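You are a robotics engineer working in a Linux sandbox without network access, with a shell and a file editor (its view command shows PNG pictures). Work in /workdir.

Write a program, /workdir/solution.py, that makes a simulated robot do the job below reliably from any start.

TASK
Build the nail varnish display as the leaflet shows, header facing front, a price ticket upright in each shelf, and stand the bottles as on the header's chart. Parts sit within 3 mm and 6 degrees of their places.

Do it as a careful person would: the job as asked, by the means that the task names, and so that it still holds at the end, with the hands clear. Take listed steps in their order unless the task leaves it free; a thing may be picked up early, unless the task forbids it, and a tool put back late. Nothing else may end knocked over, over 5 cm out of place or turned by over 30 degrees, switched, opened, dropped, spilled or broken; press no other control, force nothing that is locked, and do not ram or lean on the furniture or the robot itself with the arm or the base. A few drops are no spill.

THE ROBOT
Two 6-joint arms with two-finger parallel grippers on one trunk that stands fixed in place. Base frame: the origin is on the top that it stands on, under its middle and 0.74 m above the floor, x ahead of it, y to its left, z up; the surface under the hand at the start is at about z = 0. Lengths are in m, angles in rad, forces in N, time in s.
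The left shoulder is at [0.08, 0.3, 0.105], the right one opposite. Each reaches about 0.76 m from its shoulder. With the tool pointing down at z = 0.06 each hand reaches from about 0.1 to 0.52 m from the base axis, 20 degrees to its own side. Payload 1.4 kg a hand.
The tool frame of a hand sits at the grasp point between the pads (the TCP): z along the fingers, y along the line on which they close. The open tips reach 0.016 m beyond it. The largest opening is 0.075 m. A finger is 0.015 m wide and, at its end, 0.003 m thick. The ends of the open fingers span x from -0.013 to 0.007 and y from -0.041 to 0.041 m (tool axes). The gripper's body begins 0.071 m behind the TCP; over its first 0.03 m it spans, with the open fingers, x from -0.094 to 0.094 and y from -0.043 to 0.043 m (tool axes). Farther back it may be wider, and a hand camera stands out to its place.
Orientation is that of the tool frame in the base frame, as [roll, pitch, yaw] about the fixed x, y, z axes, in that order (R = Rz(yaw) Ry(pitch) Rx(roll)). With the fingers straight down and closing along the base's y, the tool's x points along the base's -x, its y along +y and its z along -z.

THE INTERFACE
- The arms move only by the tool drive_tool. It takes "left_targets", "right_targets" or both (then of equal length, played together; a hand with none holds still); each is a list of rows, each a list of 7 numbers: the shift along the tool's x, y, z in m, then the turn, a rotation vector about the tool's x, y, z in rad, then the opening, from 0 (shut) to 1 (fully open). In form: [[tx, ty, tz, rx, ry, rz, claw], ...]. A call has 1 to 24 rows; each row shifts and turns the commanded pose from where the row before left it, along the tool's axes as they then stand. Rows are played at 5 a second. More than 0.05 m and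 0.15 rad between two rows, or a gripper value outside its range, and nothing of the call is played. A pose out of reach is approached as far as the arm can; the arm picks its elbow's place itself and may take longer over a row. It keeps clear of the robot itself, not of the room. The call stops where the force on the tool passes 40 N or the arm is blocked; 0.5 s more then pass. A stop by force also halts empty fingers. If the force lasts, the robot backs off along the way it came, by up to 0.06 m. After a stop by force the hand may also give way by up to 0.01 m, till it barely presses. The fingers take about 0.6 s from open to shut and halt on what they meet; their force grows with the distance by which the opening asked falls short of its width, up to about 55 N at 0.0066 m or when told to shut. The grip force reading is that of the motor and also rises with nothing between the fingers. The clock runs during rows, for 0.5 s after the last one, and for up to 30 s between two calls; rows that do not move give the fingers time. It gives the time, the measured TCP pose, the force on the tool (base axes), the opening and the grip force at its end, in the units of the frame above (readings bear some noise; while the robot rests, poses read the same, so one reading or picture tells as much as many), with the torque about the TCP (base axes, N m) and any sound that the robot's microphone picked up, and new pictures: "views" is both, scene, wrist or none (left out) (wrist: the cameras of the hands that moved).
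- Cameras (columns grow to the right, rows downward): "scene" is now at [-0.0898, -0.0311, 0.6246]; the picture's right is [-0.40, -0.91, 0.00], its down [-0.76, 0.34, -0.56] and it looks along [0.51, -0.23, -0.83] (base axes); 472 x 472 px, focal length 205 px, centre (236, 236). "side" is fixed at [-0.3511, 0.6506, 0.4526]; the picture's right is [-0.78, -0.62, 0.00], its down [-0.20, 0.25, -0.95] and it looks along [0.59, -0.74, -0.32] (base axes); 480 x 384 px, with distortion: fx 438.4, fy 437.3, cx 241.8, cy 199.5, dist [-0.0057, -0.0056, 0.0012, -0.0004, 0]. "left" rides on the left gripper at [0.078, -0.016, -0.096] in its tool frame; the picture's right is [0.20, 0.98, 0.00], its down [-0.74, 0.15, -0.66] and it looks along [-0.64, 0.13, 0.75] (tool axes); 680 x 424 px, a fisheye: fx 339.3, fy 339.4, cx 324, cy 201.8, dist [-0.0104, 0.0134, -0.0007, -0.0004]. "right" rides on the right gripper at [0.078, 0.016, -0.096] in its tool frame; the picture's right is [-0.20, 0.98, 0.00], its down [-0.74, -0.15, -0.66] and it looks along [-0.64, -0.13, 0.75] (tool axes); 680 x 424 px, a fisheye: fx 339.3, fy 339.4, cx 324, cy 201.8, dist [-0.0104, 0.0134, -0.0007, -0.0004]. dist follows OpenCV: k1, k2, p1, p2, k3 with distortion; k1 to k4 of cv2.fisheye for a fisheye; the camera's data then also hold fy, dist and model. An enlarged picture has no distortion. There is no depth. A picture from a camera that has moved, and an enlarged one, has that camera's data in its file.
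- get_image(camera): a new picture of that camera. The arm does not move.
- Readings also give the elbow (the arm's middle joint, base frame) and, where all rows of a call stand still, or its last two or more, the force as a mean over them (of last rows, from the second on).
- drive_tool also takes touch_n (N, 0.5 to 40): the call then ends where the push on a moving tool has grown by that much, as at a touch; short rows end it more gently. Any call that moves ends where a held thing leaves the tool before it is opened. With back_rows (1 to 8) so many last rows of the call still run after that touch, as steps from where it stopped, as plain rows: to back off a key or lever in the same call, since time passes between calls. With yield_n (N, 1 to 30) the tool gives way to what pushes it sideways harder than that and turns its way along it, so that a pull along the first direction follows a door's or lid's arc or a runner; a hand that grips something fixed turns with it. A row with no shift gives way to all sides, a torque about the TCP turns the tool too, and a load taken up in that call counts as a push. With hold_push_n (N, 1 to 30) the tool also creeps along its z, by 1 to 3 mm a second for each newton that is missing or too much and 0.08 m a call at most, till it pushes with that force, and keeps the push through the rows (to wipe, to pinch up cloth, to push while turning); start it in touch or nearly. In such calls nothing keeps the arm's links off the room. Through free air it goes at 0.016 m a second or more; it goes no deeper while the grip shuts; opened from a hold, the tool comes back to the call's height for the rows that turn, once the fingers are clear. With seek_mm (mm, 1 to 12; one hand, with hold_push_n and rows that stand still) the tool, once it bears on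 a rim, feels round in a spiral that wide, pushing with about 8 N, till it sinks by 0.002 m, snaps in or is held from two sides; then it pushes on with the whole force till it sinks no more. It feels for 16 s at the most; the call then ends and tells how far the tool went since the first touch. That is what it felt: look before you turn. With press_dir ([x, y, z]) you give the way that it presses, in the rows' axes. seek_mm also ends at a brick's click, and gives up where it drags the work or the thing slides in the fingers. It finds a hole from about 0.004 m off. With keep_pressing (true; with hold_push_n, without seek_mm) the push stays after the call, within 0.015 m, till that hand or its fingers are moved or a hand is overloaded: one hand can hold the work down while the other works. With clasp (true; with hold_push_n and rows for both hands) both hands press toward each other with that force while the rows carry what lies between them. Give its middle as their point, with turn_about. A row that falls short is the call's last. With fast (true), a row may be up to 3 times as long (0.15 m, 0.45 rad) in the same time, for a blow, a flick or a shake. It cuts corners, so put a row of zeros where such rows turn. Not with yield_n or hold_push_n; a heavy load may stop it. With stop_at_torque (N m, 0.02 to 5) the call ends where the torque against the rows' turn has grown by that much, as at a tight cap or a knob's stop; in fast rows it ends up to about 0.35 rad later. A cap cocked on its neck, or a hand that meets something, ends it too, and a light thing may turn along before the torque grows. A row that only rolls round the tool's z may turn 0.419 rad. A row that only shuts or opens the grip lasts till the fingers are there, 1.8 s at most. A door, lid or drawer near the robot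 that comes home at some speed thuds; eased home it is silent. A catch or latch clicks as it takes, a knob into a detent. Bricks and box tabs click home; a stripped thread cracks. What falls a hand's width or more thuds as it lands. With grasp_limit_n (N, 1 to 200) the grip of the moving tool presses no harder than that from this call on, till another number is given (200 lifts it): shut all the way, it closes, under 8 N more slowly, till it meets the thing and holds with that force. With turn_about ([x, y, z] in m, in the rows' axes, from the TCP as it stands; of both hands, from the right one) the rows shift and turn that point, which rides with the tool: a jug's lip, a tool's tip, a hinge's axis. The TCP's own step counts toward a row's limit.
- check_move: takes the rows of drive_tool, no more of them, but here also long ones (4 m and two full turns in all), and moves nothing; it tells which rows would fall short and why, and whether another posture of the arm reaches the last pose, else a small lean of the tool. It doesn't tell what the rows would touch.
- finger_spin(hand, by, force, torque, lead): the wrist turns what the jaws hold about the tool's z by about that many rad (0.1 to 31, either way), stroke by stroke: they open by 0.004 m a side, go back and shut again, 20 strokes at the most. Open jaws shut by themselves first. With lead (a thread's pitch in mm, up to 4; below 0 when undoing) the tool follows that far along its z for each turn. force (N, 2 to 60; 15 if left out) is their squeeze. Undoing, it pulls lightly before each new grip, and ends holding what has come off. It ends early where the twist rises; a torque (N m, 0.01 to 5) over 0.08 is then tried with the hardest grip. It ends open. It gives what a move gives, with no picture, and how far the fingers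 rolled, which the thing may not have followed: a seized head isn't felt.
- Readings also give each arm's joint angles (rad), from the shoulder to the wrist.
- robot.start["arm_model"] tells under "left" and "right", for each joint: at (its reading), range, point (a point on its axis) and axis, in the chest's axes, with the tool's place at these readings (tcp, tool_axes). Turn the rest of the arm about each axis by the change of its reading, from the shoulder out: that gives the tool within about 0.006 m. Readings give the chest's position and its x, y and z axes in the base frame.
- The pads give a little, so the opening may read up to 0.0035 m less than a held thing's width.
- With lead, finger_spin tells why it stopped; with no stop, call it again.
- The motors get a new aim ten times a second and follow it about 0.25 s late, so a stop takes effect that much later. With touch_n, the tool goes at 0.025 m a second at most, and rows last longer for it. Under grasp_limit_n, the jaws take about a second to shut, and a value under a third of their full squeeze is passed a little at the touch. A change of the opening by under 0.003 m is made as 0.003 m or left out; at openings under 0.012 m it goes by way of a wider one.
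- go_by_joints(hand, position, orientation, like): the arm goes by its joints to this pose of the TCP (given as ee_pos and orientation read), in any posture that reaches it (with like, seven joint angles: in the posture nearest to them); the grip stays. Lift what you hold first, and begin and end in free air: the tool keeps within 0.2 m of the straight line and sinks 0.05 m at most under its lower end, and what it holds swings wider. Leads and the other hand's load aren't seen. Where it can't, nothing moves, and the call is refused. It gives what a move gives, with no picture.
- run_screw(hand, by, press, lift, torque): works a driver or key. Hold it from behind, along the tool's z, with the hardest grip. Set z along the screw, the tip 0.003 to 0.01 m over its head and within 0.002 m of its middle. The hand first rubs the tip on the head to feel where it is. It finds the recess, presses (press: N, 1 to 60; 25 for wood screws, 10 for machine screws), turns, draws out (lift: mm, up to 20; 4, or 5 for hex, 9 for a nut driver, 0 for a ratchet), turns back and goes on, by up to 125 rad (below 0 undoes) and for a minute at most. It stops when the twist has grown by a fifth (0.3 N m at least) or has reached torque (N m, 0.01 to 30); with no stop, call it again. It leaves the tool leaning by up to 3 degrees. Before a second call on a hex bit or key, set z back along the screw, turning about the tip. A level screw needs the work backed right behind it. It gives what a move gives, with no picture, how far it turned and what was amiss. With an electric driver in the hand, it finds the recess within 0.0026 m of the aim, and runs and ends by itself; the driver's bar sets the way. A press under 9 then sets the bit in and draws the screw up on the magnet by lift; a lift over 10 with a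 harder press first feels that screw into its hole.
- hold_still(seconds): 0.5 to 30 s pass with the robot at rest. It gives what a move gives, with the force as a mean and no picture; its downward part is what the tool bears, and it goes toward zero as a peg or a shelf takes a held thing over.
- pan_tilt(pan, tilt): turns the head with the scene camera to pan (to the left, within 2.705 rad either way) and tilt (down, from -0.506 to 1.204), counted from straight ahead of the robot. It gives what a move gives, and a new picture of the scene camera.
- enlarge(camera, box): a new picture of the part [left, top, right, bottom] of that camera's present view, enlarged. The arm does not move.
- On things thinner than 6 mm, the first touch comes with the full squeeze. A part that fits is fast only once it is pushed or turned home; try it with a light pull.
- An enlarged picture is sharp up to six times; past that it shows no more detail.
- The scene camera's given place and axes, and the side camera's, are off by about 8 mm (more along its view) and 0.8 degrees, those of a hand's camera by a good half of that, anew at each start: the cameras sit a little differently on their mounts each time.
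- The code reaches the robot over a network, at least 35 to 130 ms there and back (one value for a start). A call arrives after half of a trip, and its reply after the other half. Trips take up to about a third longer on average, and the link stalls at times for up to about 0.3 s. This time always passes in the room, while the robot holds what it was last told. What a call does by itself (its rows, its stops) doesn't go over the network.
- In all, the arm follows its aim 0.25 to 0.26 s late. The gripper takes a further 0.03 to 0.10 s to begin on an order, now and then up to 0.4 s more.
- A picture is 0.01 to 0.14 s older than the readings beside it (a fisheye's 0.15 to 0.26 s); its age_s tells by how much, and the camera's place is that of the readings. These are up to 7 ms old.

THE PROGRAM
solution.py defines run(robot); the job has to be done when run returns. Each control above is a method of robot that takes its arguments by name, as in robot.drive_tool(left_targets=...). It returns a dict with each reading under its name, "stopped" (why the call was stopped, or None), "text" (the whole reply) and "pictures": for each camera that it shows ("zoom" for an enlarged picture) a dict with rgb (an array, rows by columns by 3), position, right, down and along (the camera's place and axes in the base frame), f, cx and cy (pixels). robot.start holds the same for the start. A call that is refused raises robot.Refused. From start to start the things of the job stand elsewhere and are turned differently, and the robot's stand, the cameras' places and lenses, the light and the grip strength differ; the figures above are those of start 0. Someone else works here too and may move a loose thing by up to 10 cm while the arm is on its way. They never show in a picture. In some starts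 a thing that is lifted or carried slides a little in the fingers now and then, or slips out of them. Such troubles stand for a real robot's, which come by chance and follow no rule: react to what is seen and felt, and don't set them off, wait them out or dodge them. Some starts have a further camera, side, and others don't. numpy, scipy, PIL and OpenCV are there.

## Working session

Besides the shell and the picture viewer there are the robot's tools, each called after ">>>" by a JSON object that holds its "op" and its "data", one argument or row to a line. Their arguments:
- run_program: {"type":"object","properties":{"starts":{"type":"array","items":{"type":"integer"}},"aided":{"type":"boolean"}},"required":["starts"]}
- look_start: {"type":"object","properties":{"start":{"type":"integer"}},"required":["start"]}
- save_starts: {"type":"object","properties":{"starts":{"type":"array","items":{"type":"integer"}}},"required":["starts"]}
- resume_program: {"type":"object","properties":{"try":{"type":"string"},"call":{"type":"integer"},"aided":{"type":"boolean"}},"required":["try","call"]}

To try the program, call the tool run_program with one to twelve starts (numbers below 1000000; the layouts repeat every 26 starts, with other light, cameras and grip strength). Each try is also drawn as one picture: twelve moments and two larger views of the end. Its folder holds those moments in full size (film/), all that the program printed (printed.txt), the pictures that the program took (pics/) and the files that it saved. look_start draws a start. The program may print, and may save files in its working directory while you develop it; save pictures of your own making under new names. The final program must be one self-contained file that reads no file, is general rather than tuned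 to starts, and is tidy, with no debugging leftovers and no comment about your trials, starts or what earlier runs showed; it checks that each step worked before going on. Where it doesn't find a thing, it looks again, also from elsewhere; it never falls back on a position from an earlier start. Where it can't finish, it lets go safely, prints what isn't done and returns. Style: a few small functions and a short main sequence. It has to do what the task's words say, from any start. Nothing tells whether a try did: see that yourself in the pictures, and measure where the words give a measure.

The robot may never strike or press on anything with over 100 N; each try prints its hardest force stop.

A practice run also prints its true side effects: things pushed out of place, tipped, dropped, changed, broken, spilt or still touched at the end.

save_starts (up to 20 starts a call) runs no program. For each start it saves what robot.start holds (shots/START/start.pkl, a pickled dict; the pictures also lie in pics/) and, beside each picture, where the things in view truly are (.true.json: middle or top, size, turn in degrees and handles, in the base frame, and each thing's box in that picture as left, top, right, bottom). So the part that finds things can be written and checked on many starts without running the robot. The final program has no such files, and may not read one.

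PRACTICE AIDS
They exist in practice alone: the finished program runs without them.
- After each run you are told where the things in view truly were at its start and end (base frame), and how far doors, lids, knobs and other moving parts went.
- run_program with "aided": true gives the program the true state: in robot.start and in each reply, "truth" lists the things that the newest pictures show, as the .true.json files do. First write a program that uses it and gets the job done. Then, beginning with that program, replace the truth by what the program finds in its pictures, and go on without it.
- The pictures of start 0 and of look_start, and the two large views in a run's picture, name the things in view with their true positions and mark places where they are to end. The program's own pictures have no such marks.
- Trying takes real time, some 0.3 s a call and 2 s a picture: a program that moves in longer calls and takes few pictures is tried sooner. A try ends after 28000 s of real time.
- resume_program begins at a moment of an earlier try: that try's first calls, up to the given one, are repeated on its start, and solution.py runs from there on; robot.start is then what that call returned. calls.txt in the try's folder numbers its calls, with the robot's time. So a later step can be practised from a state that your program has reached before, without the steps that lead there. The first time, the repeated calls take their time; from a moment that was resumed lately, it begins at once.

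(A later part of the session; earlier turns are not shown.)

```bash
cd /workdir && cat src/6_planner.py
```

```text
# ---------------------------------------------------------------- paths

LEVERS = np.array([.4, .4, .3, .2, .15, .1])  # about how far each joint moves the hand, in m per rad


def clearance(world, arm, joints, gap, boxes, laden=False):
    """The least free space round the arm for each set of joints."""
    centres, radii = arm.balls(joints, gap, laden)
    inner, outer = centres[..., :INNER_BALLS - 5, :], centres[..., INNER_BALLS:, :]
    apart = (outer ** 2).sum(-1)[..., None] + (inner ** 2).sum(-1)[..., None, :] - 2 * outer @ np.swapaxes(inner, -1, -2)
    own = ((np.sqrt(np.maximum(apart, 0)) - radii[:INNER_BALLS - 5]).min(-1) - radii[INNER_BALLS:]).min(-1) - 5 * MM
    centres, radii = centres[..., STAND_BALLS:, :], radii[STAND_BALLS:]
    free = np.minimum(world.room.clearance(arm, centres), centres[..., 2])
    low = centres[..., 2] - radii < (boxes[:, 2] + (abs(boxes[:, 12:]) * boxes[:, 3:6]).sum(1)).max(initial=0) + 50 * MM
    free[low] = np.minimum(free[low], box_distance(centres[low], boxes))
    return np.minimum((free - radii).min(-1), 8 * own)


def travel_length(a, b):
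    return np.linalg.norm((b - a) * LEVERS, axis=-1)


def between(a, b, step):
    return np.linspace(a, b, int(travel_length(a, b) / step) + 2)


def step_out(arm, joints, aim, room):
    """Of some steps from these joints, one that gains free space and, after that, leads toward the aim."""
    tool, size = arm.tool_at(joints), RANDOM.uniform(.02, .12)
    steps = np.vstack([arm.solve(np.array([raised(tool, size), backed(tool, size)])),
                       joints + size * unit(RANDOM.normal([0, -.5, 0, 0, 0, 0], 1, (14, 6))) / LEVERS])
    gains = np.minimum(room(steps), .06) - .15 * travel_length(steps, aim) - (arm.leeway(steps) < DEG)
    return steps[np.argmax(gains + RANDOM.normal(0, 4 * MM, len(steps)))]


def route(world, arm, goal):
    """Corners of a way through joint space that keeps its distance from everything, as far as its ends allow."""
    def room(joints):
        return clearance(world, arm, joints, max(arm.gap, arm.opening), boxes, True)

    def joined(a, b):
        path = between(a, b, .5 * margin)
        needed = np.minimum(margin, (spare + travel_length(path[:, None], ends) * margin / .12).min(1))
        return ((arm.leeway(path) > min(0, arm.leeway(ends).min() - DEG)).all()
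                and all((room(path[k::4]) > needed[k::4]).all() for k in (1, 3, 0, 2) if k < len(path)))

    def shortened(chain):
        cut = next(k for k in range(len(chain) - 1, 0, -1) if k == 1 or joined(chain[0], chain[k]))
        return chain[:1] + (shortened(chain[cut:]) if cut < len(chain) - 1 else chain[-1:])

    boxes, ends = world.boxes(arm.load), np.array([arm.aimed, goal])
    spare = room(ends) - 2 * MM
    for margin in np.array([25, 18, 12, 8, 5]) * MM * (1 if arm.calibrated else 2.5):
        trees = [[[end]] for end in ends]  # chains of corners, grown from both ends
        for turn in range(100):
            own, other = trees[turn % 2], trees[1 - turn % 2]
            chain = own[int(len(own) * np.sqrt(RANDOM.random()))]
            if turn:
                chain = chain + [step_out(arm, chain[-1], other[-1][-1], room)]
                if not joined(*chain[-2:]):
                    continue
                own.append(chain)
            for link in sorted(other, key=lambda link: travel_length(link[-1], chain[-1]))[:2] + other[-1:]:
                if joined(chain[-1], link[-1]):
                    return shortened((chain + link[::-1])[::-1 if turn % 2 else 1])
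    raise Trouble(f'no free way for the {arm.name} arm')


def travel(world, arm, goal):
    """Takes the arm to these joints: briskly in the open, slowly and without friction where it is tight."""
    for other in world.arms:
        if other is not arm and goal is not PARKED and abs(other.aimed - PARKED).max() > 12 * DEG:
            travel(world, other, PARKED)
    corners = route(world, arm, goal)
    path = np.vstack([between(a, b, 4 * MM)[:-1] for a, b in zip(corners, corners[1:])] + [goal])
    room = clearance(world, arm, path, max(arm.gap, arm.opening), world.boxes(arm.load), True)
    room = ndimage.minimum_filter1d(room, 9)
    tools = arm.tool_at(path)
    steps = abs(np.array([offset(a, b) for a, b in zip(tools, tools[1:])]))
    pace = np.clip(room[1:] / (50 * MM), .12, 1) * (.5 if arm.load and arm.load.kind == 'base' else 1)
    rows = np.maximum(np.linalg.norm(steps[:, :3], axis=1) / .04, np.linalg.norm(steps[:, 3:], axis=1) / .125) / pace
    rows = np.r_[0, np.cumsum(np.maximum(rows, abs(np.diff(path, axis=0)).max(1) / .15))]
    picks = np.interp(np.linspace(0, rows[-1], int(rows[-1]) + 2)[1:], rows, np.arange(len(path)))
    arm.glide(np.array([np.interp(picks, np.arange(len(path)), joint) for joint in path.T]).T,
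              1. * (room[picks.astype(int)] < 18 * MM))


def viewpoints(world, arm, points, reach, subject=None):
    """Joints from which the hand's camera looks at the points from about that far, and how good each view is."""
    count, boxes = 4000, world.boxes(arm.load)
    tools = pointing(np.zeros(3), *(RANDOM.uniform(*limits, count) * DEG for limits in ((-150, 150), (-20, 70), (-45, 45))))
    sight = RANDOM.normal([-.47, 0, .88], [.05, .12, 0], (count, 3)) * reach * RANDOM.uniform(.85, 1.25, (count, 1))
    tools[:, :3, 3] = points.mean(0) - (tools[:, :3, :3] @ (LENS + sight)[..., None])[..., 0]
    steep = unit((tools @ np.r_[LENS, 1])[:, :3] - points.mean(0))[:, 2]
    joints = arm.solve(tools)
    chosen = np.flatnonzero((arm.leeway(joints) > 8 * DEG) & (steep > .42) & (tools[:, 2, 3] > .1))[:400]
    chosen = chosen[clearance(world, arm, joints[chosen], arm.gap, boxes, True) > (30 if arm.calibrated else 65) * MM][:80]
    boxes = world.boxes(arm.load, subject)
    hidden = np.array([behind_boxes(apply(tool, LENS), points, boxes, 0).mean() for tool in tools[chosen]])
    return joints[chosen], .3 * steep[chosen] - hidden - .3 * travel_length(joints[chosen], arm.joints)


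# ---------------------------------------------------------------- grasps

CLEARING = 10  # the cost of putting a thing aside; a comfortable move costs about 1
EASY_SITE = 25
HARDEST_STEPS = [('header', 0), ('ticket', 0), ('side', 0), ('side', 1), ('bottle', 0), ('bottle', 2), ('ticket', 2), ('shelf', 2),
                 ('shelf', 0), ('bottle', 6), ('bottle', 8)]


def pinches(pads, headings, tilts, width, slack, cost=0):
    """Rows of pad point, heading, tilt, the part's width there, the fingers' opening and a cost."""
    return [(*np.multiply(pad, MM), heading * DEG, tilt * DEG, width * MM, (width + 2 * slack) * MM, cost)
            for pad in pads for heading in headings for tilt in tilts]


class Grasps:
    """The ways to hold a kind of part, and the turns that it may take at either end of a move.

    The part meets its seat's rim at the height rim and is clear of it at hover; it comes down from shy in front of it.
    The hand comes and goes over the length back.
    """

    def __init__(self, kind, rows, rim, hover, back, shy=0, leans=(0,), yaws=(0,)):
        rows, shape = np.array(rows), SHAPES[kind]
        tools = backed(pointing(rows[:, :3], rows[:, 3], rows[:, 4]), 8 * MM)
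        hand = np.vstack([hand_balls(1), hand_balls(-1)])
        fits = ((box_distance(apply(tools, hand[:, :3]), shape.boxes) > hand[:, 3] + 2 * MM).all(1)
                & (box_distance(apply(backed(tools, back * MM), FINGER_BALLS[:, :3]), shape.boxes) > FINGER_BALLS[:, 3] + 4 * MM).all(1))
        middle = np.average(shape.boxes[:, :2], 0, shape.boxes[:, 3:6].prod(1))
        costs = rows[:, 7] + np.linalg.norm(rows[:, :2] - middle, axis=1) / .08 + .3 * rows[:, 4] ** 2
        self.tools, self.widths, self.openings, self.costs = tools[fits], rows[fits, 5], rows[fits, 6], costs[fits]
        leans, yaws = grid(leans, yaws).T[..., None] * DEG
        self.turns, self.turn_costs = frame(turn=Z * yaws) @ frame(turn=X * leans), (leans / (6 * DEG)) ** 2
        self.rim, self.hover, self.back, self.shy = np.array([rim, hover, back, shy]) * MM


GRASPS = {
    'base': Grasps('base', pinches(grid((-70, 70), (-20, 0, 20), [20]), (90, -90), (0, 15, 30), 14.4, 10), 8, 37, 35),
    'side': Grasps('side', pinches([(0, -5, 36), (0, 22, 56), (0, 45, 64)], (90, -90), range(-20, 70, 10), 5, 10), 18, 30, 45),
    'shelf': Grasps('shelf', pinches(grid((-40, -20, 0, 20, 40), [0], [12]), (0, 180), (-10, 0, 10), 43, 7)
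                    + pinches(grid((-40, -20, 0, 20, 40), [0], [15]), (0, 180), (-25, 20, 30, 40), 43, 7, .1)
                    + pinches([(0, 6, 19)], (90, -90), (15, 25, 35, 42), 58, 7, 2), 11, 23, 28, 8),
    'header': Grasps('header', pinches(grid((-68, -45, -22, 0, 22, 45, 68), [0], (55, 75, 95, 115)), (0, 180),
                                       range(-30, 110, 15), 3, 10), 20, 40, 48, 0, (-3, 0, 3)),
    'ticket': Grasps('ticket', pinches(grid((-10, 0, 10), [0], [26]), (0, 180), range(-30, 60, 15), 2, 7)
                     + pinches([(0, 0, 26)], (90, -90), (0, 15, 30, 42), 50, 6, 3), 10, 22, 28, 0,
                     (-9, -4, 0, 4, 9), (0, 180)),
    'bottle': Grasps('bottle', pinches([(0, 0, 52)], [0], (0, 15, 25, 35, 42, 48), 14.4, 8), 10, 22, 32, yaws=range(0, 360, 15))}


def stations(arm, kind, tools):
    """Joints at a grasp, before it, and lifted from it."""
    grasps = GRASPS[kind]
    return arm.solve(np.stack([tools, backed(tools, grasps.back), raised(tools, grasps.hover)]))


def options(world, arm, kind, pose, fixed, movable=NO_BOXES, wanted=True):
    """For each grasp of a part at this pose, its lowest cost and the turn of the part for that."""
    grasps = GRASPS[kind]
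    joints = stations(arm, kind, (pose @ grasps.turns)[:, None] @ grasps.tools)
    leeway = arm.leeway(joints).min(0)
    able = (leeway > 2 * DEG) & wanted
    costs, gaps = np.full(able.shape, np.inf), np.broadcast_to(grasps.openings, able.shape)[able]
    if able.any():
        room = clearance(world, arm, joints[:, able], gaps, fixed).min(0)
        spare = clearance(world, arm, joints[:, able], gaps, movable).min(0) if len(movable) else room
        tight = np.where(spare > np.minimum(room, 3 * MM) - 1e-6, 3 * MM / np.maximum(np.minimum(room, spare), MM), CLEARING)
        costs[able] = np.where(room > 1.5 * MM, tight + 3 * DEG / leeway[able], np.inf)
    costs += grasps.turn_costs + grasps.costs / 2
    return costs.min(0), grasps.turns[costs.argmin(0)]


def covered(kind, pose, things, margin):
    """Those of the things that a part at this pose would come too close to."""
    balls = SHAPES[kind].balls
    return [thing for thing in things if (box_distance(apply(pose, balls[:, :3]), thing.boxes) < balls[:, 3] + margin).any()]


class Move:
    """One arm's way to take a thing from a start to a target with one grasp; the cost is infinite where there is none."""

    def __init__(self, world, arm, thing, start, target):
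        self.arm, self.thing, self.start, self.target, self.seat = arm, thing, start, target, None
        movable = world.movable(thing)
        boxes = world.boxes(thing, *movable), boxes_of_all(movable)
        placing, ends = options(world, arm, thing.kind, target, *boxes)
        picking, starts = options(world, arm, thing.kind, start, *boxes, placing < np.inf)
        variety = RANDOM.uniform(0, .4 * min(world.setbacks, 5), len(picking))
        best, grasps = np.argmin(picking + placing + variety), GRASPS[thing.kind]
        self.cost = picking[best] + placing[best] + variety[best] + .5 * (abs(arm.aimed - PARKED).max() < 12 * DEG)
        self.grasp, self.opening, self.width = grasps.tools[best], grasps.openings[best], grasps.widths[best]
        self.first_turn, self.last_turn = starts[best], ends[best]

    def blockers(self, world):
        """The things to put aside first."""
        kind, movable = self.thing.kind, world.movable(self.thing)
        ends = np.array([self.start @ self.first_turn, self.target @ self.last_turn]) @ self.grasp
        centres, radii = self.arm.balls(stations(self.arm, kind, ends), self.opening)
        return (covered(kind, self.target, movable, 10 * MM)
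                + [thing for thing in movable if (box_distance(centres, thing.boxes) < radii + 1.5 * MM).any()])


def best_move(world, things, target, start=None):
    moves = [Move(world, arm, thing, thing.pose if start is None else start, target) for arm in world.ready_arms for thing in things]
    return min(moves, key=lambda move: move.cost)


def free_spots(world, kind, boxes, margin, count):
    """Random poses on the table that keep this far from the boxes and from the room."""
    poses = frame(RANDOM.uniform((.12, -.45, 0), (.5, .45, 0), (count, 3)), Z * RANDOM.uniform(-np.pi, np.pi, (count, 1)))
    balls = SHAPES[kind].balls[::len(SHAPES[kind].balls) // 60 + 1]
    centres = apply(poses, balls[:, :3])
    room = np.min([box_distance(centres, boxes)] + [world.room.clearance(arm, centres) for arm in world.arms], 0)
    return poses[(room - balls[:, 3]).min(1) > margin]


def relay(world, thing, target):
    """The best move to a free spot of the table from which the thing can go on to the target."""
    boxes, found = np.vstack([world.boxes(thing), placed(SHAPES['base'].boxes, world.site)]), []
    for spot in np.vstack([free_spots(world, thing.kind, boxes, margin * MM, 500)[:100] for margin in (35, 18)]):
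        if distance(spot, thing.pose) > .06 or abs(offset(spot, thing.pose)[5]) > .5 and thing.kind != 'bottle':
            move = best_move(world, [thing], spot)
            if move.cost < np.inf:
                found.append((move.cost + min(best_move(world, [thing], target, spot).cost, 3 * CLEARING), move))
        if sum(cost < CLEARING for cost, _ in found) > 5:
            break
    if not found:
        raise Trouble(f'no way to move the {thing.kind}')
    return min(found, key=lambda pair: pair[0])[1]


def next_move(world, things, target, seat=None):
    """The move of one of the things to the target, or else a move that prepares it."""
    move = best_move(world, things, target)
    move.seat, kind = seat, things[0].kind
    if move.cost == np.inf and things[0] not in world.movable():
        raise Trouble(f'the {kind} cannot be brought to its place')
    if move.cost == np.inf:
        move = relay(world, things[RANDOM.integers(len(things))], target)
    for _ in range(3):
        blockers = move.blockers(world)
        if blockers:
            move = relay(world, blockers[0], world.site @ SEATS[blockers[0].kind][1])
    return move


def site_cost(world, site, picking, limit):
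    """How awkward the job would be with the base at this site; the counting ends at the limit."""
    total = 0
    for kind, number in HARDEST_STEPS:
        before = STEPS[:STEPS.index((kind, number))]
        gone = [thing for other in {'base', kind, *dict(before)} for thing in world.of(other)]
        built = [placed(SHAPES[other].boxes, site @ SEATS[other][n]) for other, n in before]
        fixed = np.vstack([world.boxes(*gone, *world.movable()), placed(SHAPES['base'].boxes, site), *built])
        placing = np.hstack([options(world, arm, kind, site @ SEATS[kind][number], fixed)[0] for arm in world.ready_arms])
        relayed = placing.min() + 2 if kind in ('shelf', 'bottle') else np.inf
        total += np.minimum((picking[kind] + placing).min(1), min(relayed + picking[kind].min(), 5 * CLEARING)).mean()
        if total > limit:
            break
    return total


def choose_site(world):
    """Where to build: where the base stands, unless the arms can work much better elsewhere."""
    base, movable = world.base, world.movable()
    picking = {kind: np.array([np.hstack([options(world, arm, kind, thing.pose, world.boxes(thing, *movable))[0]
                                          for arm in world.ready_arms]) for thing in world.loose(kind)]) for kind in SEATS}
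    best, lowest = base.pose, site_cost(world, base.pose, picking, np.inf)
    for site in free_spots(world, 'base', world.boxes(base, *movable), 25 * MM, 3000)[:400] if lowest > EASY_SITE else []:
        cost = CLEARING / 2 + 1.5 * len(covered('base', site, movable, 10 * MM))
        cost += site_cost(world, site, picking, lowest - cost)
        if cost < lowest and cost + min(best_move(world, [base], site).cost, np.inf) % CLEARING < lowest:
            best, lowest = site, cost
    return best
```

```bash
cd /workdir && cat src/7_skills.py src/8_job.py; cat dev.py
```

```text
# ---------------------------------------------------------------- handling

HOSTS = {'shelf': 'side', 'header': 'side', 'ticket': 'shelf', 'bottle': 'shelf'}
WIGGLE = np.array([np.sqrt(np.sin(t)) * np.array([5 * MM * np.cos(4 * t), 5 * MM * np.sin(4 * t), 0, 0, 0, DEG * np.sin(3 * t)])
                   for t in np.linspace(0, 3.14, 20)])


def pick(world, move):
    """Looks at the thing from just before the grasp, takes it and lifts it clear of its holder."""
    arm, thing, grasps = move.arm, move.thing, GRASPS[move.thing.kind]
    arm.grip(move.opening)
    travel(world, arm, arm.solve(backed(move.start @ move.first_turn @ move.grasp, grasps.back)))
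    neighbours = [other for other in world.movable(thing) if distance(other.pose, thing.pose) < .1]
    if world.look(arm, [thing] + neighbours)[1][thing].quality < GOOD_FIT or distance(thing.pose, move.start) > 15 * MM:
        thing.sure = False
        raise Trouble(f'the {thing.kind} is not where it was')
    goal = thing.pose @ move.first_turn @ move.grasp
    arm.settle(backed(goal, .85 * grasps.back), 2.5 * MM)
    free_bias = arm.bias
    arm.settle(goal, 3.5 * MM)
    if distance(arm.tool, goal) < 5 * MM:
        arm.grip(0, 8 if thing.kind == 'ticket' and move.width > 10 * MM else 200)
    if not arm.holds(move.width) or arm.gap > move.width + 3 * MM:
        arm.bias = free_bias
        release(arm, move)
        raise Trouble(f'the fingers missed the {thing.kind}')
    world.holders, thing.racked, thing.seat = np.vstack([world.holders, thing.holder]), False, None
    arm.load, arm.hold = thing, inv(move.grasp)
    arm.glide(arm.line(4 * MM, raised(goal, grasps.hover)))
    if thing is world.base:
        arm.settle(raised(goal, grasps.hover), 4 * MM)
    sight(world, move)


def sight(world, move):
    """Looks at the load and at the parts that form its seat; gives where the load has to go."""
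    arm, thing = move.arm, move.thing
    hosts = [host for host in world.of(HOSTS.get(thing.kind)) if host.seat is not None and move.seat is not None
             and (host.kind == 'side' or abs(SEATS['shelf'][host.seat][1, 3] - SEATS[thing.kind][move.seat][1, 3]) < 20 * MM)]
    fits = world.look(arm, hosts)[1]
    if fits[thing].quality < GOOD_FIT and not arm.holds(move.width):
        lose(world, arm)
    if move.seat is None:
        return move.target
    seat = world.seat(thing.kind, move.seat)
    if thing is not world.base and fits[world.base].quality < LOST_FIT and fits[world.base].seen > .2:
        world.base.sure = False
        raise Trouble('the display is not where it was')
    shifts = [offset(seat, host.pose @ inv(SEATS[host.kind][host.seat]) @ SEATS[thing.kind][move.seat])
              for host in hosts if fits[host].quality > GOOD_FIT and fits[host].seen > .15]
    return seat @ twist(np.mean(shifts or [np.zeros(6)], 0) * [1, 1, 1, 0, 0, 1])


def lose(world, arm):
    thing, arm.load = arm.load, None
    world.remove(thing)
    raise Trouble(f'the {thing.kind} has left the fingers')


def slanted(level, way):
    """A ticket goes in with the corner on one side ahead, is pushed toward that end of its slot, and is then levelled."""
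    corner = frame(X * way * 22.6 * MM)
    shift, pitch = np.interp(level / MM, (0, 3, 7), (0, 3.5, -1.5)) * MM, np.interp(level / MM, (0, 3), (0, 8)) * DEG
    return frame(X * way * shift + Z * level) @ corner @ frame(turn=Y * way * pitch) @ inv(corner)


def lower(arm, target, reach, rim, way):
    """Feels the load down into its seat. Where it is held up it is wiggled, or else lifted a little and aimed anew."""
    def tool(level, wiggle=0):
        return target @ twist(aside + wiggle) @ slanted(level, way) @ reach

    def miss(level):
        return offset(target @ slanted(level, way), arm.tool @ inv(reach))

    goals, top, aside, misses = [*np.arange(rim - 7 * MM, 2 * MM, -8 * MM), -MM], rim + 4 * MM, np.zeros(6), 0
    while goals and misses < 5:
        goal = goals[0]
        arm.glide(arm.line(2.5 * MM, *map(tool, [top, *np.arange(top, goal, -2 * MM), goal, goal])))
        level = goal + miss(goal)[2]
        landing = miss(level)
        if level > goal + 3.2 * MM and not (way and level > rim - 3 * MM):
            arm.glide(arm.solve(tool(level, WIGGLE)) - 6 * MM * arm.give())
        if miss(goal)[2] < 3.2 * MM:
            top = goals.pop(0)
        else:
            top, misses = level + 6 * MM, misses + 1
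            aside[:2] = np.clip(aside[:2] - landing[:2] / 2 + RANDOM.normal(0, .25 * MM * misses, 2), -3 * MM, 3 * MM)
    return miss(0)[2]


def astray(thing, target):
    """How far, at the most, the foot of a thing is from where it would be at the target."""
    balls = SHAPES[thing.kind].balls
    foot = balls[balls[:, 2] < balls[:, 2].min() + MM, :3]
    return np.linalg.norm(apply(thing.pose, foot) - apply(target, foot), axis=1).max()


def place(world, move):
    """Brings the load to its target and lets go once it is seen to be in."""
    arm, thing, grasps = move.arm, move.thing, GRASPS[move.thing.kind]

    def tool(level, way):
        return target @ frame(-Y * grasps.shy) @ slanted(level, way) @ move.last_turn @ inv(arm.hold)

    def ease(way):
        joints = arm.solve(np.array([tool(3 * MM, way), tool(grasps.hover, way)]))
        return min(arm.leeway(joints).min() / 5, clearance(world, arm, joints, arm.gap, world.boxes(thing)).min())

    target, fitted = move.target, move.seat is not None or len(SHAPES[thing.kind].holder)
    way = max((-1, 1), key=ease) if thing.kind == 'ticket' else 0
    travel(world, arm, arm.solve(tool(grasps.hover, way)))
    for _ in range(4):
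        target = sight(world, move)
        if arm.leeway(arm.solve(tool(grasps.hover, way))) < -2 * DEG:
            raise Trouble(f'the {thing.kind} has slid too far in the fingers')
        arm.settle(tool(grasps.hover, way), (1.5 if fitted else 3) * MM)
        target = sight(world, move)
        if lower(arm, target, move.last_turn @ inv(arm.hold), grasps.rim, way) < (4 if fitted else 8) * MM:
            target = sight(world, move)
            if astray(thing, target @ move.last_turn) < 5 * MM or not fitted:
                break
        arm.glide(arm.line(3 * MM, raised(arm.tool, 8 * MM), tool(grasps.hover, way)))
    else:
        raise Trouble(f'the {thing.kind} does not go in')
    joints = arm.joints
    if thing is world.base:
        arm.bias = np.zeros(6)
        world.shift_display(thing.pose)
    arm.glide([joints] * 2, thing is world.base)
    release(arm, move)
    thing.seat, thing.vagueness = move.seat, np.inf
    world.look(arm, [thing])


def release(arm, move):
    arm.load = None
    arm.grip(move.opening)
    arm.glide(arm.line(5 * MM, backed(arm.tool, GRASPS[move.thing.kind].back)))


def carry(world, move):
    """Makes a move. A thing that will not go to its target is put back where it came from."""
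    for attempt in range(5):
        try:
            if move.arm.load is None:
                pick(world, move)
            return place(world, move)
        except Trouble:
            if move.arm.load is None:
                raise
            sight(world, move)
            if attempt == 1:
                move.target, move.last_turn, move.seat = move.start, move.first_turn, None
    raise Trouble(f'the {move.thing.kind} cannot be put down')


# ---------------------------------------------------------------- the job

def fold(arm):
    """Lifts an arm from where it starts and folds it away."""
    start = arm.aimed
    lifted = start + np.array([0, -15, 10, 5, 0, 0]) * DEG
    corners = [start, lifted, np.r_[start[0], PARKED[1:]], PARKED]
    arm.glide(np.vstack([between(a, b, 22 * MM)[1:] for a, b in zip(corners, corners[1:])]), 0)


def calibrate(world, arm):
    """Has an arm look at the base from many sides. An arm that gets too few good views is not used."""
    visited, target, good = [PARKED], apply(world.base.pose, grid((-.06, .06), (-.06, .06), [.03])), 0
    for reach in (.33, .33, .3, .25, .25, .3, .22, .22, .36, .4, .44, .48, .5):
        joints, scores = viewpoints(world, arm, target, reach)
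        if len(joints) and good < 8:
            visited.append(joints[np.argmax(scores + .5 * np.linalg.norm(joints[:, None] - visited, axis=-1).min(1))])
            try:
                travel(world, arm, visited[-1])
            except Trouble:
                continue
            good += world.look(arm)[1][world.base].quality > GOOD_FIT
            arm.calibrated = good > 3


def inspect(world, points, subject=None):
    """Looks at the points with the hand that gets the best view of them, if any does."""
    views = [(score - .6 * reach, arm, joints) for arm in world.arms if arm.calibrated for reach in (.22, .3, .42)
             for joints, score in zip(*viewpoints(world, arm, points, reach, subject))]
    if views:
        _, arm, joints = max(views, key=lambda view: view[0])
        travel(world, arm, joints)
        return world.look(arm)[0]


def search(world, unsearched):
    """Looks at the likeliest of the places that the scene camera left open; gives those that remain."""
    fellows = boxes_of_all(thing for thing in world.things if thing.kind in world.missing() and thing.seat is None)
    promise = 1 / (.03 + box_distance(unsearched, fellows if len(fellows) else world.boxes()))
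    near = np.linalg.norm(unsearched[:, None] - unsearched, axis=-1) < .07
    patch = near[np.argmax(np.sqrt(near.sum(1)) * promise)]
    view = inspect(world, unsearched[patch] + Z * .01)
    seen = patch & view.sees(unsearched + Z * .01, world.boxes()) if view else patch
    return unsearched[~(seen if seen.sum() > 3 else patch)]


def take_stock(world):
    """Looks round until every part is known, and has been seen from two sides."""
    unsearched = world.room.hiding_places(world.boxes())
    for _ in range(40):
        doubtful = [thing for thing in world.things if not thing.sure and thing is not world.base
                    or thing.kind in ('bottle', 'header') and not thing.colours]
        if doubtful:
            inspect(world, apply(doubtful[0].pose, SHAPES[doubtful[0].kind].balls[:, :3]), doubtful[0])
            if not doubtful[0].sure:
                world.remove(doubtful[0])
        elif not world.missing():
            world.align_scene()
            return world.map_room()
        elif len(unsearched):
            unsearched = search(world, unsearched)
    raise Trouble('not found: ' + ', '.join(world.missing()))


def park(world):
    for arm in world.arms:
        if abs(arm.aimed - PARKED).max() > 3 * DEG:
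            travel(world, arm, PARKED)


def refresh(world):
    """Looks the table over anew if anything has gone from where it was."""
    if world.missing() or not all(thing.sure for thing in world.things):
        park(world)
        world.survey()
        world.base.sure = True
        take_stock(world)


def persist(world, step, *details):
    """Repeats a step until it tells that there is nothing left to do, and bears a few setbacks."""
    world.setbacks = 0
    for _ in range(16):
        try:
            refresh(world)
            if step(world, *details):
                return
        except Trouble:
            world.setbacks += 1
            if world.setbacks > 6 or any(arm.load for arm in world.arms):
                raise
    raise Trouble('no headway')


def set_up_base(world):
    if distance(world.base.pose, world.site) < 20 * MM and abs(offset(world.base.pose, world.site)[5]) < 8 * DEG:
        return True
    carry(world, next_move(world, [world.base], world.site))


def fill_seat(world, kind, number):
    if world.seated(kind, number):
        return True
    world.site = world.base.pose
    things = [world.bottle_seats()[number]] if kind == 'bottle' else world.loose(kind)
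    carry(world, next_move(world, things, world.seat(kind, number), number))


def get_ready(world):
    for arm in world.arms:
        fold(arm)
    world.survey()
    for arm in world.arms[::-1]:
        calibrate(world, arm)
        world.map_room()
    take_stock(world)
    world.site = choose_site(world)


def run(robot):
    world = World(robot)
    try:
        get_ready(world)
        persist(world, set_up_base)
        for kind, number in STEPS:
            persist(world, fill_seat, kind, number)
        park(world)
    except Trouble as trouble:
        print('Not done:', trouble)
"""dev hooks: log.txt, overlays in looks/, checkpoints"""
from dbg import *
import re
SEEN=set();T0=time.time();S=dict(calls=0,t=0,n=0,truth=None)
def log(*a): print('%4.0f %4.0f c%d'%(time.time()-T0,S['t'],S['calls']),*a,file=open('log.txt','a'))
class Rob:
    def __init__(s,r): s.r=r;s.start=r.start;s.Refused=r.Refused
    def __getattr__(s,n):
        def f(**k):
            S['calls']+=1;d=getattr(s.r,n)(**k);S['t']=d.get('time_s',S['t'])
            if d.get('truth'): S['truth']=d['truth']
            if d.get('stopped'): log('STOPPED',d['stopped'])
            for l in d['text'].splitlines():
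                key=re.sub(r'[-0-9.]+','',l)[:25]
                if 'sound' in l.lower() or 'heard' in l.lower() or 'short' in l.lower() or key not in SEEN and S['n']>2 and not l.startswith(('left','right','time','chest','head')): log('TEXT',l[:200])
                SEEN.add(key)
            S['last']=d
            if S['t']>S.setdefault('t0',S['t'])+2400: raise RuntimeError('dev time cap')
            return d
        return f
def overlay(w,view,fits,name):
    im=bgr(view)
    for t,f in fits.items():
        if f.seen>0:
            draw(view,t.kind,f.pose,im,w.boxes(t),(0,255,0) if f.quality>GOOD_FIT else (0,0,255))
    os.makedirs('looks',exist_ok=True);cv2.imwrite('looks/'+name+'.jpg',im)
_look=World.look
def look(w,arm,*a,**k):
    before=list(w.things);pre=dict(things=[(t.kind,t.pose,t.seat) for t in w.things],hold=arm.hold,tool=arm.tool)
    view,fits=_look(w,arm,*a,**k);S['n']+=1;name='%03d'%S['n']
    overlay(w,view,fits,name)
    pickle.dump(dict(rgb=cv2.imencode('.png',S['last']['pictures']['zoom']['rgb'])[1],pose=view.pose,focal=view.focal,centre=view.centre,balls=view.balls,pre=pre,fits=[(t.kind,f.pose,f.quality,t.seat,t is arm.load) for t,f in fits.items()],boxes=[w.boxes(t) for t in fits],truth=S['truth'],tool=arm.tool),open('looks/'+name+'.pkl','wb'))
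    log('look',name,arm.name,' '.join('%s%s:%.2f/%.2f'%(t.kind[:2],'*' if t is arm.load else '' if t.seat is None else t.seat,f.quality,f.seen) for t,f in fits.items() if f.seen>.05 and (len(fits)<6 or f.quality<GOOD_FIT and f.seen>.3 or t.kind=='base')),'LOST '+' '.join(t.kind for t in before if t not in w.things) if len(w.things)<len(before) else '')
    return view,fits
World.look=look
_survey=World.survey
def survey(w):
    _survey(w);v=w.room.view;im=bgr(v)
    for t in w.things: draw(v,t.kind,t.pose,im,w.boxes(t))
    S['n']+=1;os.makedirs('looks',exist_ok=True);cv2.imwrite('looks/%03ds.jpg'%S['n'],im);log('survey missing',w.missing())
World.survey=survey
def compare(w,truth):
    out=[]
    for t in truth:
        k=kind_of(t['name']);P=true_pose(t);c=w.of(k)
        if c:
            b=min(c,key=lambda x:distance(x.pose,P));d=(b.pose[:3,3]-P[:3,3])/MM;out.append('%s(%.0f,%.0f)'%(k[:2],d[0],d[1]))
    log('err',' '.join(out))
core.print=lambda *a: log('PRINT',*a)
def hook(name,after=None,before=None,owner=core):
    f=getattr(owner,name)
    def g(*a,**k):
        t=time.time()
        if before: before(*a,**k)
        try: r=f(*a,**k)
        except Trouble as e:
            if not getattr(e,'said',0): e.said=1;log('TROUBLE in',name,e)
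            raise
        if time.time()-t>15 and name in('route','next_move','choose_site'): log(name,'took %.0f'%(time.time()-t))
        if after: after(r,*a,**k)
        return r
    setattr(owner,name,g)
    if owner is core: globals()[name]=g
for n in ('route','pick','sight','refresh','carry'): hook(n)
def say_move(m,w,*a): log('MOVE',m.thing.kind,m.seat,m.arm.name,'%.1f'%m.cost,pp(m.start),'->',pp(m.target),'pad(%.0f %.0f %.0f) w%.0f tilt %.0f'%(*(m.grasp@[0,0,.008,1])[:3]/MM,m.width/MM,np.arccos(-m.grasp[2,2])/DEG*np.sign(m.grasp[2,0]*-1)))
hook('next_move',say_move)
hook('lower',lambda r,arm,t,reach,*d: log('  lower %.1f'%(r/MM),'calls',S['calls']-S['c0'],fmt(offset(t,arm.tool@inv(reach)))),lambda *a: S.update(c0=S['calls']))
hook('place',lambda r,w,m: log('  placed',fmt(offset((w.seat(m.thing.kind,m.seat) if m.seat is not None else m.target)@m.last_turn,m.thing.pose))),lambda w,m: log('  gap %.1f hold'%(m.arm.gap/MM),fmt(offset(np.eye(4),m.grasp@m.arm.hold))))
hook('choose_site',lambda r,w: log('SITE',pp(r)))
hook('take_stock',lambda r,w: (compare(w,S['truth0']),log('scene error',fmt(offset(np.eye(4),w.scene_error)))))
hook('settle',lambda r,a,goal,*x: log('  settle',S['calls']-S['c1'],fmt(offset(goal,a.tool)),'bias',np.round(a.bias/DEG,1)) if distance(goal,a.tool)>3.5*MM else 0,lambda *a: S.update(c1=S['calls']),Arm)
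def checkpoint(w): save_world(w,'w%d.pkl'%S['calls']);log('CHECKPOINT')
hook('persist',None,lambda w,step,*d: checkpoint(w) if step is not core.fill_seat or not w.seated(*d) else 0)
def begin(robot):
    r=Rob(robot);S['truth0']=robot.start.get('truth',[])
    if 'arm_model' in robot.start and robot.start['time_s']<.1: return World(r),True
    name=open('/workdir/resume.txt').read().strip();S['calls']=int(name.split('/w')[-1][:-4]);return load_world('/workdir/'+name,r),False
def dev_run(robot):
    import traceback
    w,fresh=begin(robot);S['w']=w
    if not fresh: core.get_ready=lambda w: setattr(w,'site',w.site if w.site is not None else w.base.pose)
    try: exec(compile(SRC,'run','exec'),vars(core),dict(world=w,robot=w.robot))
    except Exception: log('CRASH',traceback.format_exc()[-1500:])
    checkpoint(w)
import inspect as _i,textwrap
SRC=textwrap.dedent(''.join(l for l in _i.getsourcelines(core.run)[0][1:] if 'World(' not in l))
```

```bash
cd /workdir && cat exp1.py; cat t18.py t19.py; cat dbg.py; cat sumr.py; cat dry.py
```

```text
from dev import *
def run(robot):
    w,_=begin(robot);arm=w.arms[1]
    for a in w.arms: fold(a)
    r=np.random.default_rng(0);out=[];q0=np.array([0,-10,85,60,0,0])*DEG
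    arm.glide(between(arm.aimed,q0,.03),0)
    def rows_for(path):
        rows=[];aim=arm.aim
        for T in arm.tool_at(np.array(path)):
            s=offset(aim,T);rows.append([*map(float,s),1.]);aim=T
        return rows
    while len(out)<900:
        if len(out)%3<2:
            a=r.uniform(-2,2);rad=r.uniform(.05,.2);p=arm.shoulder[:3,3]*[1,1,0]+[rad*np.cos(a),rad*np.sin(a),r.uniform(.02,.2)];d=np.array([np.cos(a),np.sin(a),0])
        else:
            p=r.uniform((-.05,-.15,.02),(.12,.2,.25));d=unit(np.array([1,-r.uniform(0,1),0]))
        T=pointing(p,r.uniform(-np.pi,np.pi),r.uniform(-20,60)*DEG,r.normal(0,10)*DEG)
        line=arm.solve(frame(d*np.arange(.16,-.001,-.01)[:,None])@T)
        ok=arm.leeway(line)>2*DEG
        n=len(ok) if ok.all() else ok.argmin()
        if n<10: continue
        path=[*np.linspace(q0,line[0],7)[1:-1],*line[:n]]
        try: t=robot.check_move(right_targets=rows_for(path))['text']
        except robot.Refused as e: t='REF '+str(e)
        out.append((np.array(path),t))
    pickle.dump(out,open('k.pkl','wb'))
from dbg import *
import re,collections
from types import SimpleNamespace as NS
st=pickle.load(open('shots/19/start.pkl','rb'));w=World(NS(start=st));arm=w.arms[1]
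o=pickle.load(open('runs/025_start19/k.pkl','rb'));Q=[];Yb=[];c=collections.Counter()
for p,t in o:
    m=re.search(r'\(row (\d+): ([^;]*);',t)
    if not m: Q+=list(p[5:]);Yb+=[0]*len(p[5:]);continue
    n=int(m[1])-1;c[m[2][:40],n>5]+=1
    if n>5: Q+=list(p[5:n+1]);Yb+=[0]*(n-5)+[1 if 'body' in m[2] else 0]
Q,Yb=np.array(Q),np.array(Yb,bool)
if __name__=='__main__':
    print(c,arm.shoulder[:3,3],len(Q),Yb.sum())
    C,R=arm.balls(Q,WIDEST);H=C[:,INNER_BALLS:];r=R[INNER_BALLS:]
    rel=H-arm.shoulder[:3,3]*[1,1,0];rad=np.hypot(rel[...,0],rel[...,1])-r
    near=np.hypot(*(arm.tool_at(Q)[:,:2,3]-arm.shoulder[:2,3]).T)<np.hypot(*arm.tool_at(Q)[:,:2,3].T)
    mast=(box_distance(C[:,STAND_BALLS:],MAST)-R[STAND_BALLS:]).min(1)
    inner=C[:,:INNER_BALLS-5];D=np.linalg.norm(H[:,:,None]-inner[:,None],axis=-1)-r[:,None]-R[:INNER_BALLS-5]
    own=D.min((1,2));print('inner balls',[len(a) for a in ARM_BALLS],len(arm.hand))
    pc=lambda x:np.round(np.percentile(x,[0,5,25,50,75,95,100])/MM)
    print('near own: bad',pc(own[Yb&near]),'good',pc(own[~Yb&near]))
    print('mast: bad',pc(mast[Yb&~near]),'good',pc(mast[~Yb&~near]))
    k=D[Yb&near].reshape((Yb&near).sum(),-1).argmin(1);print(collections.Counter(k%(INNER_BALLS-5)),collections.Counter(k//(INNER_BALLS-5)).most_common(8))
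from t18 import *
C,R=arm.balls(Q,WIDEST);H=C[:,INNER_BALLS:];r=R[INNER_BALLS:]
D=np.linalg.norm(H[:,:,None]-C[:,None,:11],axis=-1)-r[:,None]-R[:11]
st,up,fo=D[...,:2].min(2),D[...,2:7].min(2),D[...,7:].min(2)
F={'st-hand':st[:,:35].min(1),'st-fing':st[:,35:].min(1),'up-hand':up[:,:35].min(1),'up-fing':up[:,35:].min(1),'fo':fo.min(1),'mast':(box_distance(C[:,STAND_BALLS:],MAST)-R[STAND_BALLS:]).min(1)}
M=np.array(list(F.values())).T/MM
from scipy.optimize import differential_evolution as de
for wt in (10,40):
    def cost(m): f=(M<m).any(1);return wt*(Yb&~f).sum()+(f&~Yb).sum()
    s=de(cost,[(-20,70)]*6,seed=0,maxiter=60);f=(M<s.x).any(1);print(dict(zip(F,np.round(s.x))),'missed',(Yb&~f).sum(),'lost',(f&~Yb).sum())
for i in np.flatnonzero(Yb&~f): print(np.round(M[i]),np.round(Q[i]/DEG),pp(arm.tool_at(Q[i])))
for s in (104,111,123):
    f=sorted(glob.glob('runs/024_start%d/looks/*.pkl'%s))
    for k in (f[-1],f[-2]) if s!=123 else f[-1:]:
        L=pickle.load(open(k,'rb'));q=arm.solve(L['tool']);C,R=arm.balls(q,.03);D=np.linalg.norm(C[INNER_BALLS:,None]-C[:11],axis=-1)-R[INNER_BALLS:,None]-R[:11];print(s,np.round(q/DEG),D[:35,:2].min()/MM,D[35:,:2].min()/MM,D[:,2:7].min()/MM,D[:,7:].min()/MM)
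import pickle,time,glob,sys,os
from core import *
import core
np.set_printoptions(precision=3,suppress=True,linewidth=200)
def draw(view,kind,pose,im,boxes=NO_BOXES,col=(0,255,0),scale=1):
    pose=facing(view,kind,pose)
    P,_,_=seen_edges(view,SHAPES[kind],pose,boxes)
    for u in view.pixels(apply(pose,P)): cv2.circle(im,tuple(((u+.5)*scale*16-8).astype(int).tolist()),10,col,-1,cv2.LINE_AA,4)
def bgr(view): return np.clip(view.image,0,255).astype(np.uint8)[...,::-1].copy()
def stack(ims,cols):
    h=max(i.shape[0] for i in ims);w=max(i.shape[1] for i in ims);W=np.zeros((h*((len(ims)+cols-1)//cols),w*cols,3),np.uint8)
    for k,i in enumerate(ims): W[k//cols*h:k//cols*h+i.shape[0],k%cols*w:k%cols*w+i.shape[1]]=i
    return W
def fmt(x): return ' '.join('%.1f'%v for v in np.r_[x[:3]/MM,x[3:]/DEG])
def pp(T): return '(%.0f %.0f %.0f y%.0f)'%(*T[:3,3]/MM,yaw_of(T)/DEG)
def kind_of(name): return [k for k,n in (('base','base'),('side','side'),('shelf','shelf'),('header','header'),('ticket','ticket'),('bottle','varnish')) if n in name][0]
def true_pose(t): return frame([*t['centre'][:2],t['foot_top_z'][0]],Z*t['yaw']*DEG)
def save_world(w,name,calls=0):
    import copy
    r=w.robot;w.robot=None
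    for a in w.arms: a.robot=None
    room=w.room;w.room=copy.copy(room);w.room.fields={};w.room.view=copy.copy(room.view);w.room.view.maps={};w.room.view.image=np.clip(room.view.image,0,255).astype(np.uint8)
    pickle.dump(w,open(name,'wb'));w.robot=r;w.room=room
    for a in w.arms: a.robot=r
def load_world(name,robot=None):
    w=pickle.load(open(name,'rb'));w.robot=robot;w.room.view.image=w.room.view.image.astype(np.float32)
    for k,a in enumerate(w.arms): a.robot=robot;a.errors=w.errors[24*k:24*k+24]
    w.map_room();return w
"""short summary of runs: python3 sumr.py 024"""
import sys,glob,re,collections
for d in sorted(glob.glob('/workdir/runs/%s_*'%sys.argv[1]),key=lambda d:int(d.split('start')[-1])%26):
    try: L=open(d+'/log.txt').read().splitlines()
    except FileNotFoundError: print(d,'no log');continue
    s=int(d.split('start')[-1]);last=L[-1].split()
    low=collections.defaultdict(list);k=None;ev=[]
    for l in L:
        p=l.split()
        if len(p)<4: continue
        if p[3]=='MOVE':
            k=p[4][:2]
            if p[5]=='None': ev.append('%s aside-%s'%(p[2],p[4]))
        if p[3]=='lower': low[k].append(p[6]+('' if float(p[4])<4 else '!'))
        if p[3] in('TROUBLE','PRINT','CRASH','STOPPED') or 'LOST' in l or p[3]=='TEXT' and 'stopped' not in l: ev.append(p[2]+' '+(' '.join(p[3:])[:70] if 'LOST' not in l else l[l.index('LOST'):]).replace('TROUBLE in','T').replace('the ',''))
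    print('== %d (L%d) real %s sim %s'%(s,s%26,last[0],last[1]),' '.join('%s:%s'%(k,','.join(v)) for k,v in low.items()))
    n=int(sys.argv[2]) if len(sys.argv)>2 else 6
    for e in ev if len(ev)<=n else ev[:n-2]+['... %d more'%(len(ev)-n)]+ev[-2:]: print('    ',e)
"""whole job offline with perfect senses"""
import off,dev
from dev import *
from types import SimpleNamespace as NS
def look(w,arm,things=None):
    return None,{t:NS(quality=1,seen=1) for t in w.things}
World.look=look;dev.save_world=lambda *a:0
_grip=Arm.grip;_pick=core.pick
def pick(w,m): S['m']=m;return _pick(w,m)
core.pick=pick
_read=Arm.read
def read(a,r):
    _read(a,r)
    if a.opening==0: a.gap=S['m'].width
Arm.read=read
World.bottle_seats=lambda w: dict(zip([n for n in range(9) if not w.seated('bottle',n)],w.loose('bottle')))
World.missing=lambda w: []
import dbg
_route=core.route;NF=[0]
def route(w,arm,goal):
    try: return _route(w,arm,goal)
    except Trouble:
        NF[0]+=1;w.dump=(arm.name,goal);dbg.save_world(w,'pics/rf%d_%d.pkl'%(s,NF[0]));raise
core.route=route
for s in map(int,sys.argv[1:]):
    w=off.offline(s);out=[];dev.log=lambda *a: out.append(' '.join(map(str,a)));t0=time.time()
    try:
        w.site=core.choose_site(w);t1=time.time();core.persist(w,core.set_up_base)
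        for k,n in STEPS[:9+len(w.of('bottle'))]: core.persist(w,core.fill_seat,k,n)
        res='ok'
    except Trouble as e: res='FAIL %s'%e
    M=[l for l in out if l.startswith('MOVE')];open('pics/dry%d.txt'%s,'w').write('\n'.join(out))
    print(s,res,pp(w.site) if distance(w.site,off.offline(s).base.pose)>.001 else '','moves',len(M),'rows',w.robot.rows,'%.0f+%.0fs'%(t1-t0,time.time()-t1),[' '.join(l.split()[1:5]) for l in M if 'None' in l or float(l.split()[4])>3.5],[l[8:50] for l in out if 'TROUBLE' in l][:3],flush=True)
```

```bash
cd /workdir && OMP_NUM_THREADS=1 python3 t19.py 2>&1 | tail -30; grep -h "out of reach" runs/024_start*/log.txt | cut -c1-260 | sed 's/.*TEXT//' | sed 's/[0-9.]\+/N/g' | sort | uniq -c
```

```text
{'st-hand': np.float64(11.0), 'st-fing': np.float64(26.0), 'up-hand': np.float64(-4.0), 'up-fing': np.float64(2.0), 'fo': np.float64(9.0), 'mast': np.float64(-13.0)} missed 74 lost 774
{'st-hand': np.float64(14.0), 'st-fing': np.float64(53.0), 'up-hand': np.float64(-1.0), 'up-fing': np.float64(9.0), 'fo': np.float64(-5.0), 'mast': np.float64(-1.0)} missed 18 lost 1847
[202. 178. 144. 152.  23.   5.] [ 86.  20. 101.  74.  -9. -56.] (139 -41 58 y-35)
[ 43. 148.  80. 187.  49.  94.] [-95. -37. 166.   1.   7.   8.] (64 -545 24 y73)
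[166. 161. 134. 151.  31.   2.] [ 72.  13. 114.  61.  12.  37.] (78 -50 39 y-146)
[ 30. 111.  86. 138.  47. 164.] [ 41. -34. 157.  25. -29.  21.] (251 -218 27 y-163)
[ 50. 100.  76. 134.  46. 125.] [ 57. -53. 160.  25. -18.  29.] (200 -139 61 y-167)
[ 16.  98.  53. 122.  44. 103.] [ 80. -59. 152.  36. -33.  18.] (171 -133 113 y-129)
[239. 220. 199. 197.  29.   8.] [ 84.  18. 100.  64.  -1. 106.] (60 51 55 y158)
[128. 207. 132. 204.  46.   8.] [ 70.   1. 128.  29.  34. -31.] (94 8 39 y-79)
[ 50. 104.  94. 126.  46. 133.] [-89. -26. 150.  33.  42. -47.] (151 -499 41 y144)
[ 77. 192.  75. 190.  42.   3.] [ 72.  -1. 129.  38.  24.  -8.] (77 -37 34 y-101)
[339. 319. 180. 193.  17.  26.] [83. 50. 57. 83. 13. 54.] (39 116 39 y-153)
[ 50.  72.  82. 107.  43. 111.] [-68. -33. 154.  38.  38. -62.] (192 -437 28 y-178)
[192. 262. 101. 216.  23.   9.] [79. 32. 84. 75. 16. -7.] (78 21 54 y-94)
[ 35. 130.  84. 161.  48.  96.] [-109.  -48.  161.   13.   16.  -20.] (9 -536 63 y104)
[36. 58. 58. 96. 43. 88.] [ 44. -49. 161.  40.  44. -64.] (113 -127 40 y-54)
[52. 70. 74. 94. 44. 80.] [ 79. -39. 156.  41. -57.  55.] (206 -176 62 y-159)
[ 41. 149.  87. 175.  49. 123.] [-118.  -46.  160.   11.   15.   -2.] (-22 -536 75 y64)
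[ 51. 127.  83. 159.  48. 111.] [ 56. -46. 161.  16.  -4.  21.] (186 -104 51 y-155)
104 [-53.  -8. 137.  26.  46. -54.] 137.57160492155785 187.44998754355436 158.45266588255413 48.05473001394963
104 [-31.  -9. 126.  36.   2.   1.] 101.50163818835976 216.06049686630723 98.33454554869655 42.38216904408589
111 [ 51. -42. 133.  84. -20.  93.] 44.3678539092508 34.2792703565907 42.78689052241889 16.950665434874384
111 [ 51. -42. 133.  83. -20.  93.] 44.66545865577122 34.81094399285216 43.588030564308205 17.256160419269467
123 [ -1. -23. 134.  47.  29. -52.] 80.75115750694698 133.27129697952915 91.79194338739546 38.877974772192815
      4  right hand out of reach, approached as far as the arm can: row N (row N: joint N at its end (N is at the shoulder); short by N m and N rad)
     43  right hand out of reach, approached as far as the arm can: row N (row N: the arm would meet the robot's body; short by N m and N rad)
```

```bash
cd /workdir && ls runs/024_start104 | head -20; grep -n -B3 -m2 "out of reach" runs/024_start104/log.txt | cut -c1-220; echo; grep -n -B3 -m1 "out of reach" runs/024_start111/log.txt | cut -c1-220; echo;  grep -n -B3 -m1 "out of reach" runs/024_start123/log.txt | cut -c1-220; sed -n '300,303p' runs/024_start104/calls.txt | cut -c1-300
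```

```text
calls.txt
film
film.png
log.txt
looks
pics
printed.txt
solution.py
w112.pkl
w146.pkl
w174.pkl
w200.pkl
w226.pkl
w250.pkl
w276.pkl
w300.pkl
w335.pkl
w361.pkl
w391.pkl
w415.pkl
229-1429 1361 c531 CHECKPOINT
230-1429 1361 c531 MOVE bottle 7 right 0.8 (149 -401 -1 y-149) -> (387 -143 36 y-132) pad(0 0 52) w14 tilt 25
231-1434 1370 c535 look 131 right bo:0.72/1.00 
232:1435 1372 c536 TEXT right hand out of reach, approached as far as the arm can: row 3 (row 3: the arm would meet the robot's body; short by 0.005 m and 0.017 rad)
233:1435 1372 c537 TEXT right hand out of reach, approached as far as the arm can: row 1 (row 1: the arm would meet the robot's body; short by 0.004 m and 0.017 rad)

183-1199 1207 c441   placed -0.6 -0.7 0.4 0.5 -0.3 -90.0
184-1199 1207 c441 CHECKPOINT
185-1199 1207 c441 MOVE bottle 2 right 1.4 (190 -300 -0 y-134) -> (418 -168 92 y-87) pad(0 0 52) w14 tilt 42
186:1202 1212 c443 TEXT right hand out of reach, approached as far as the arm can: row 15 (row 15: the arm would meet the robot's body; short by 0.013 m and 0.035 rad)

300 800.3 s enlarge
301 802.2 s drive_tool
302 807.7 s drive_tool
303 812.9 s drive_tool
```

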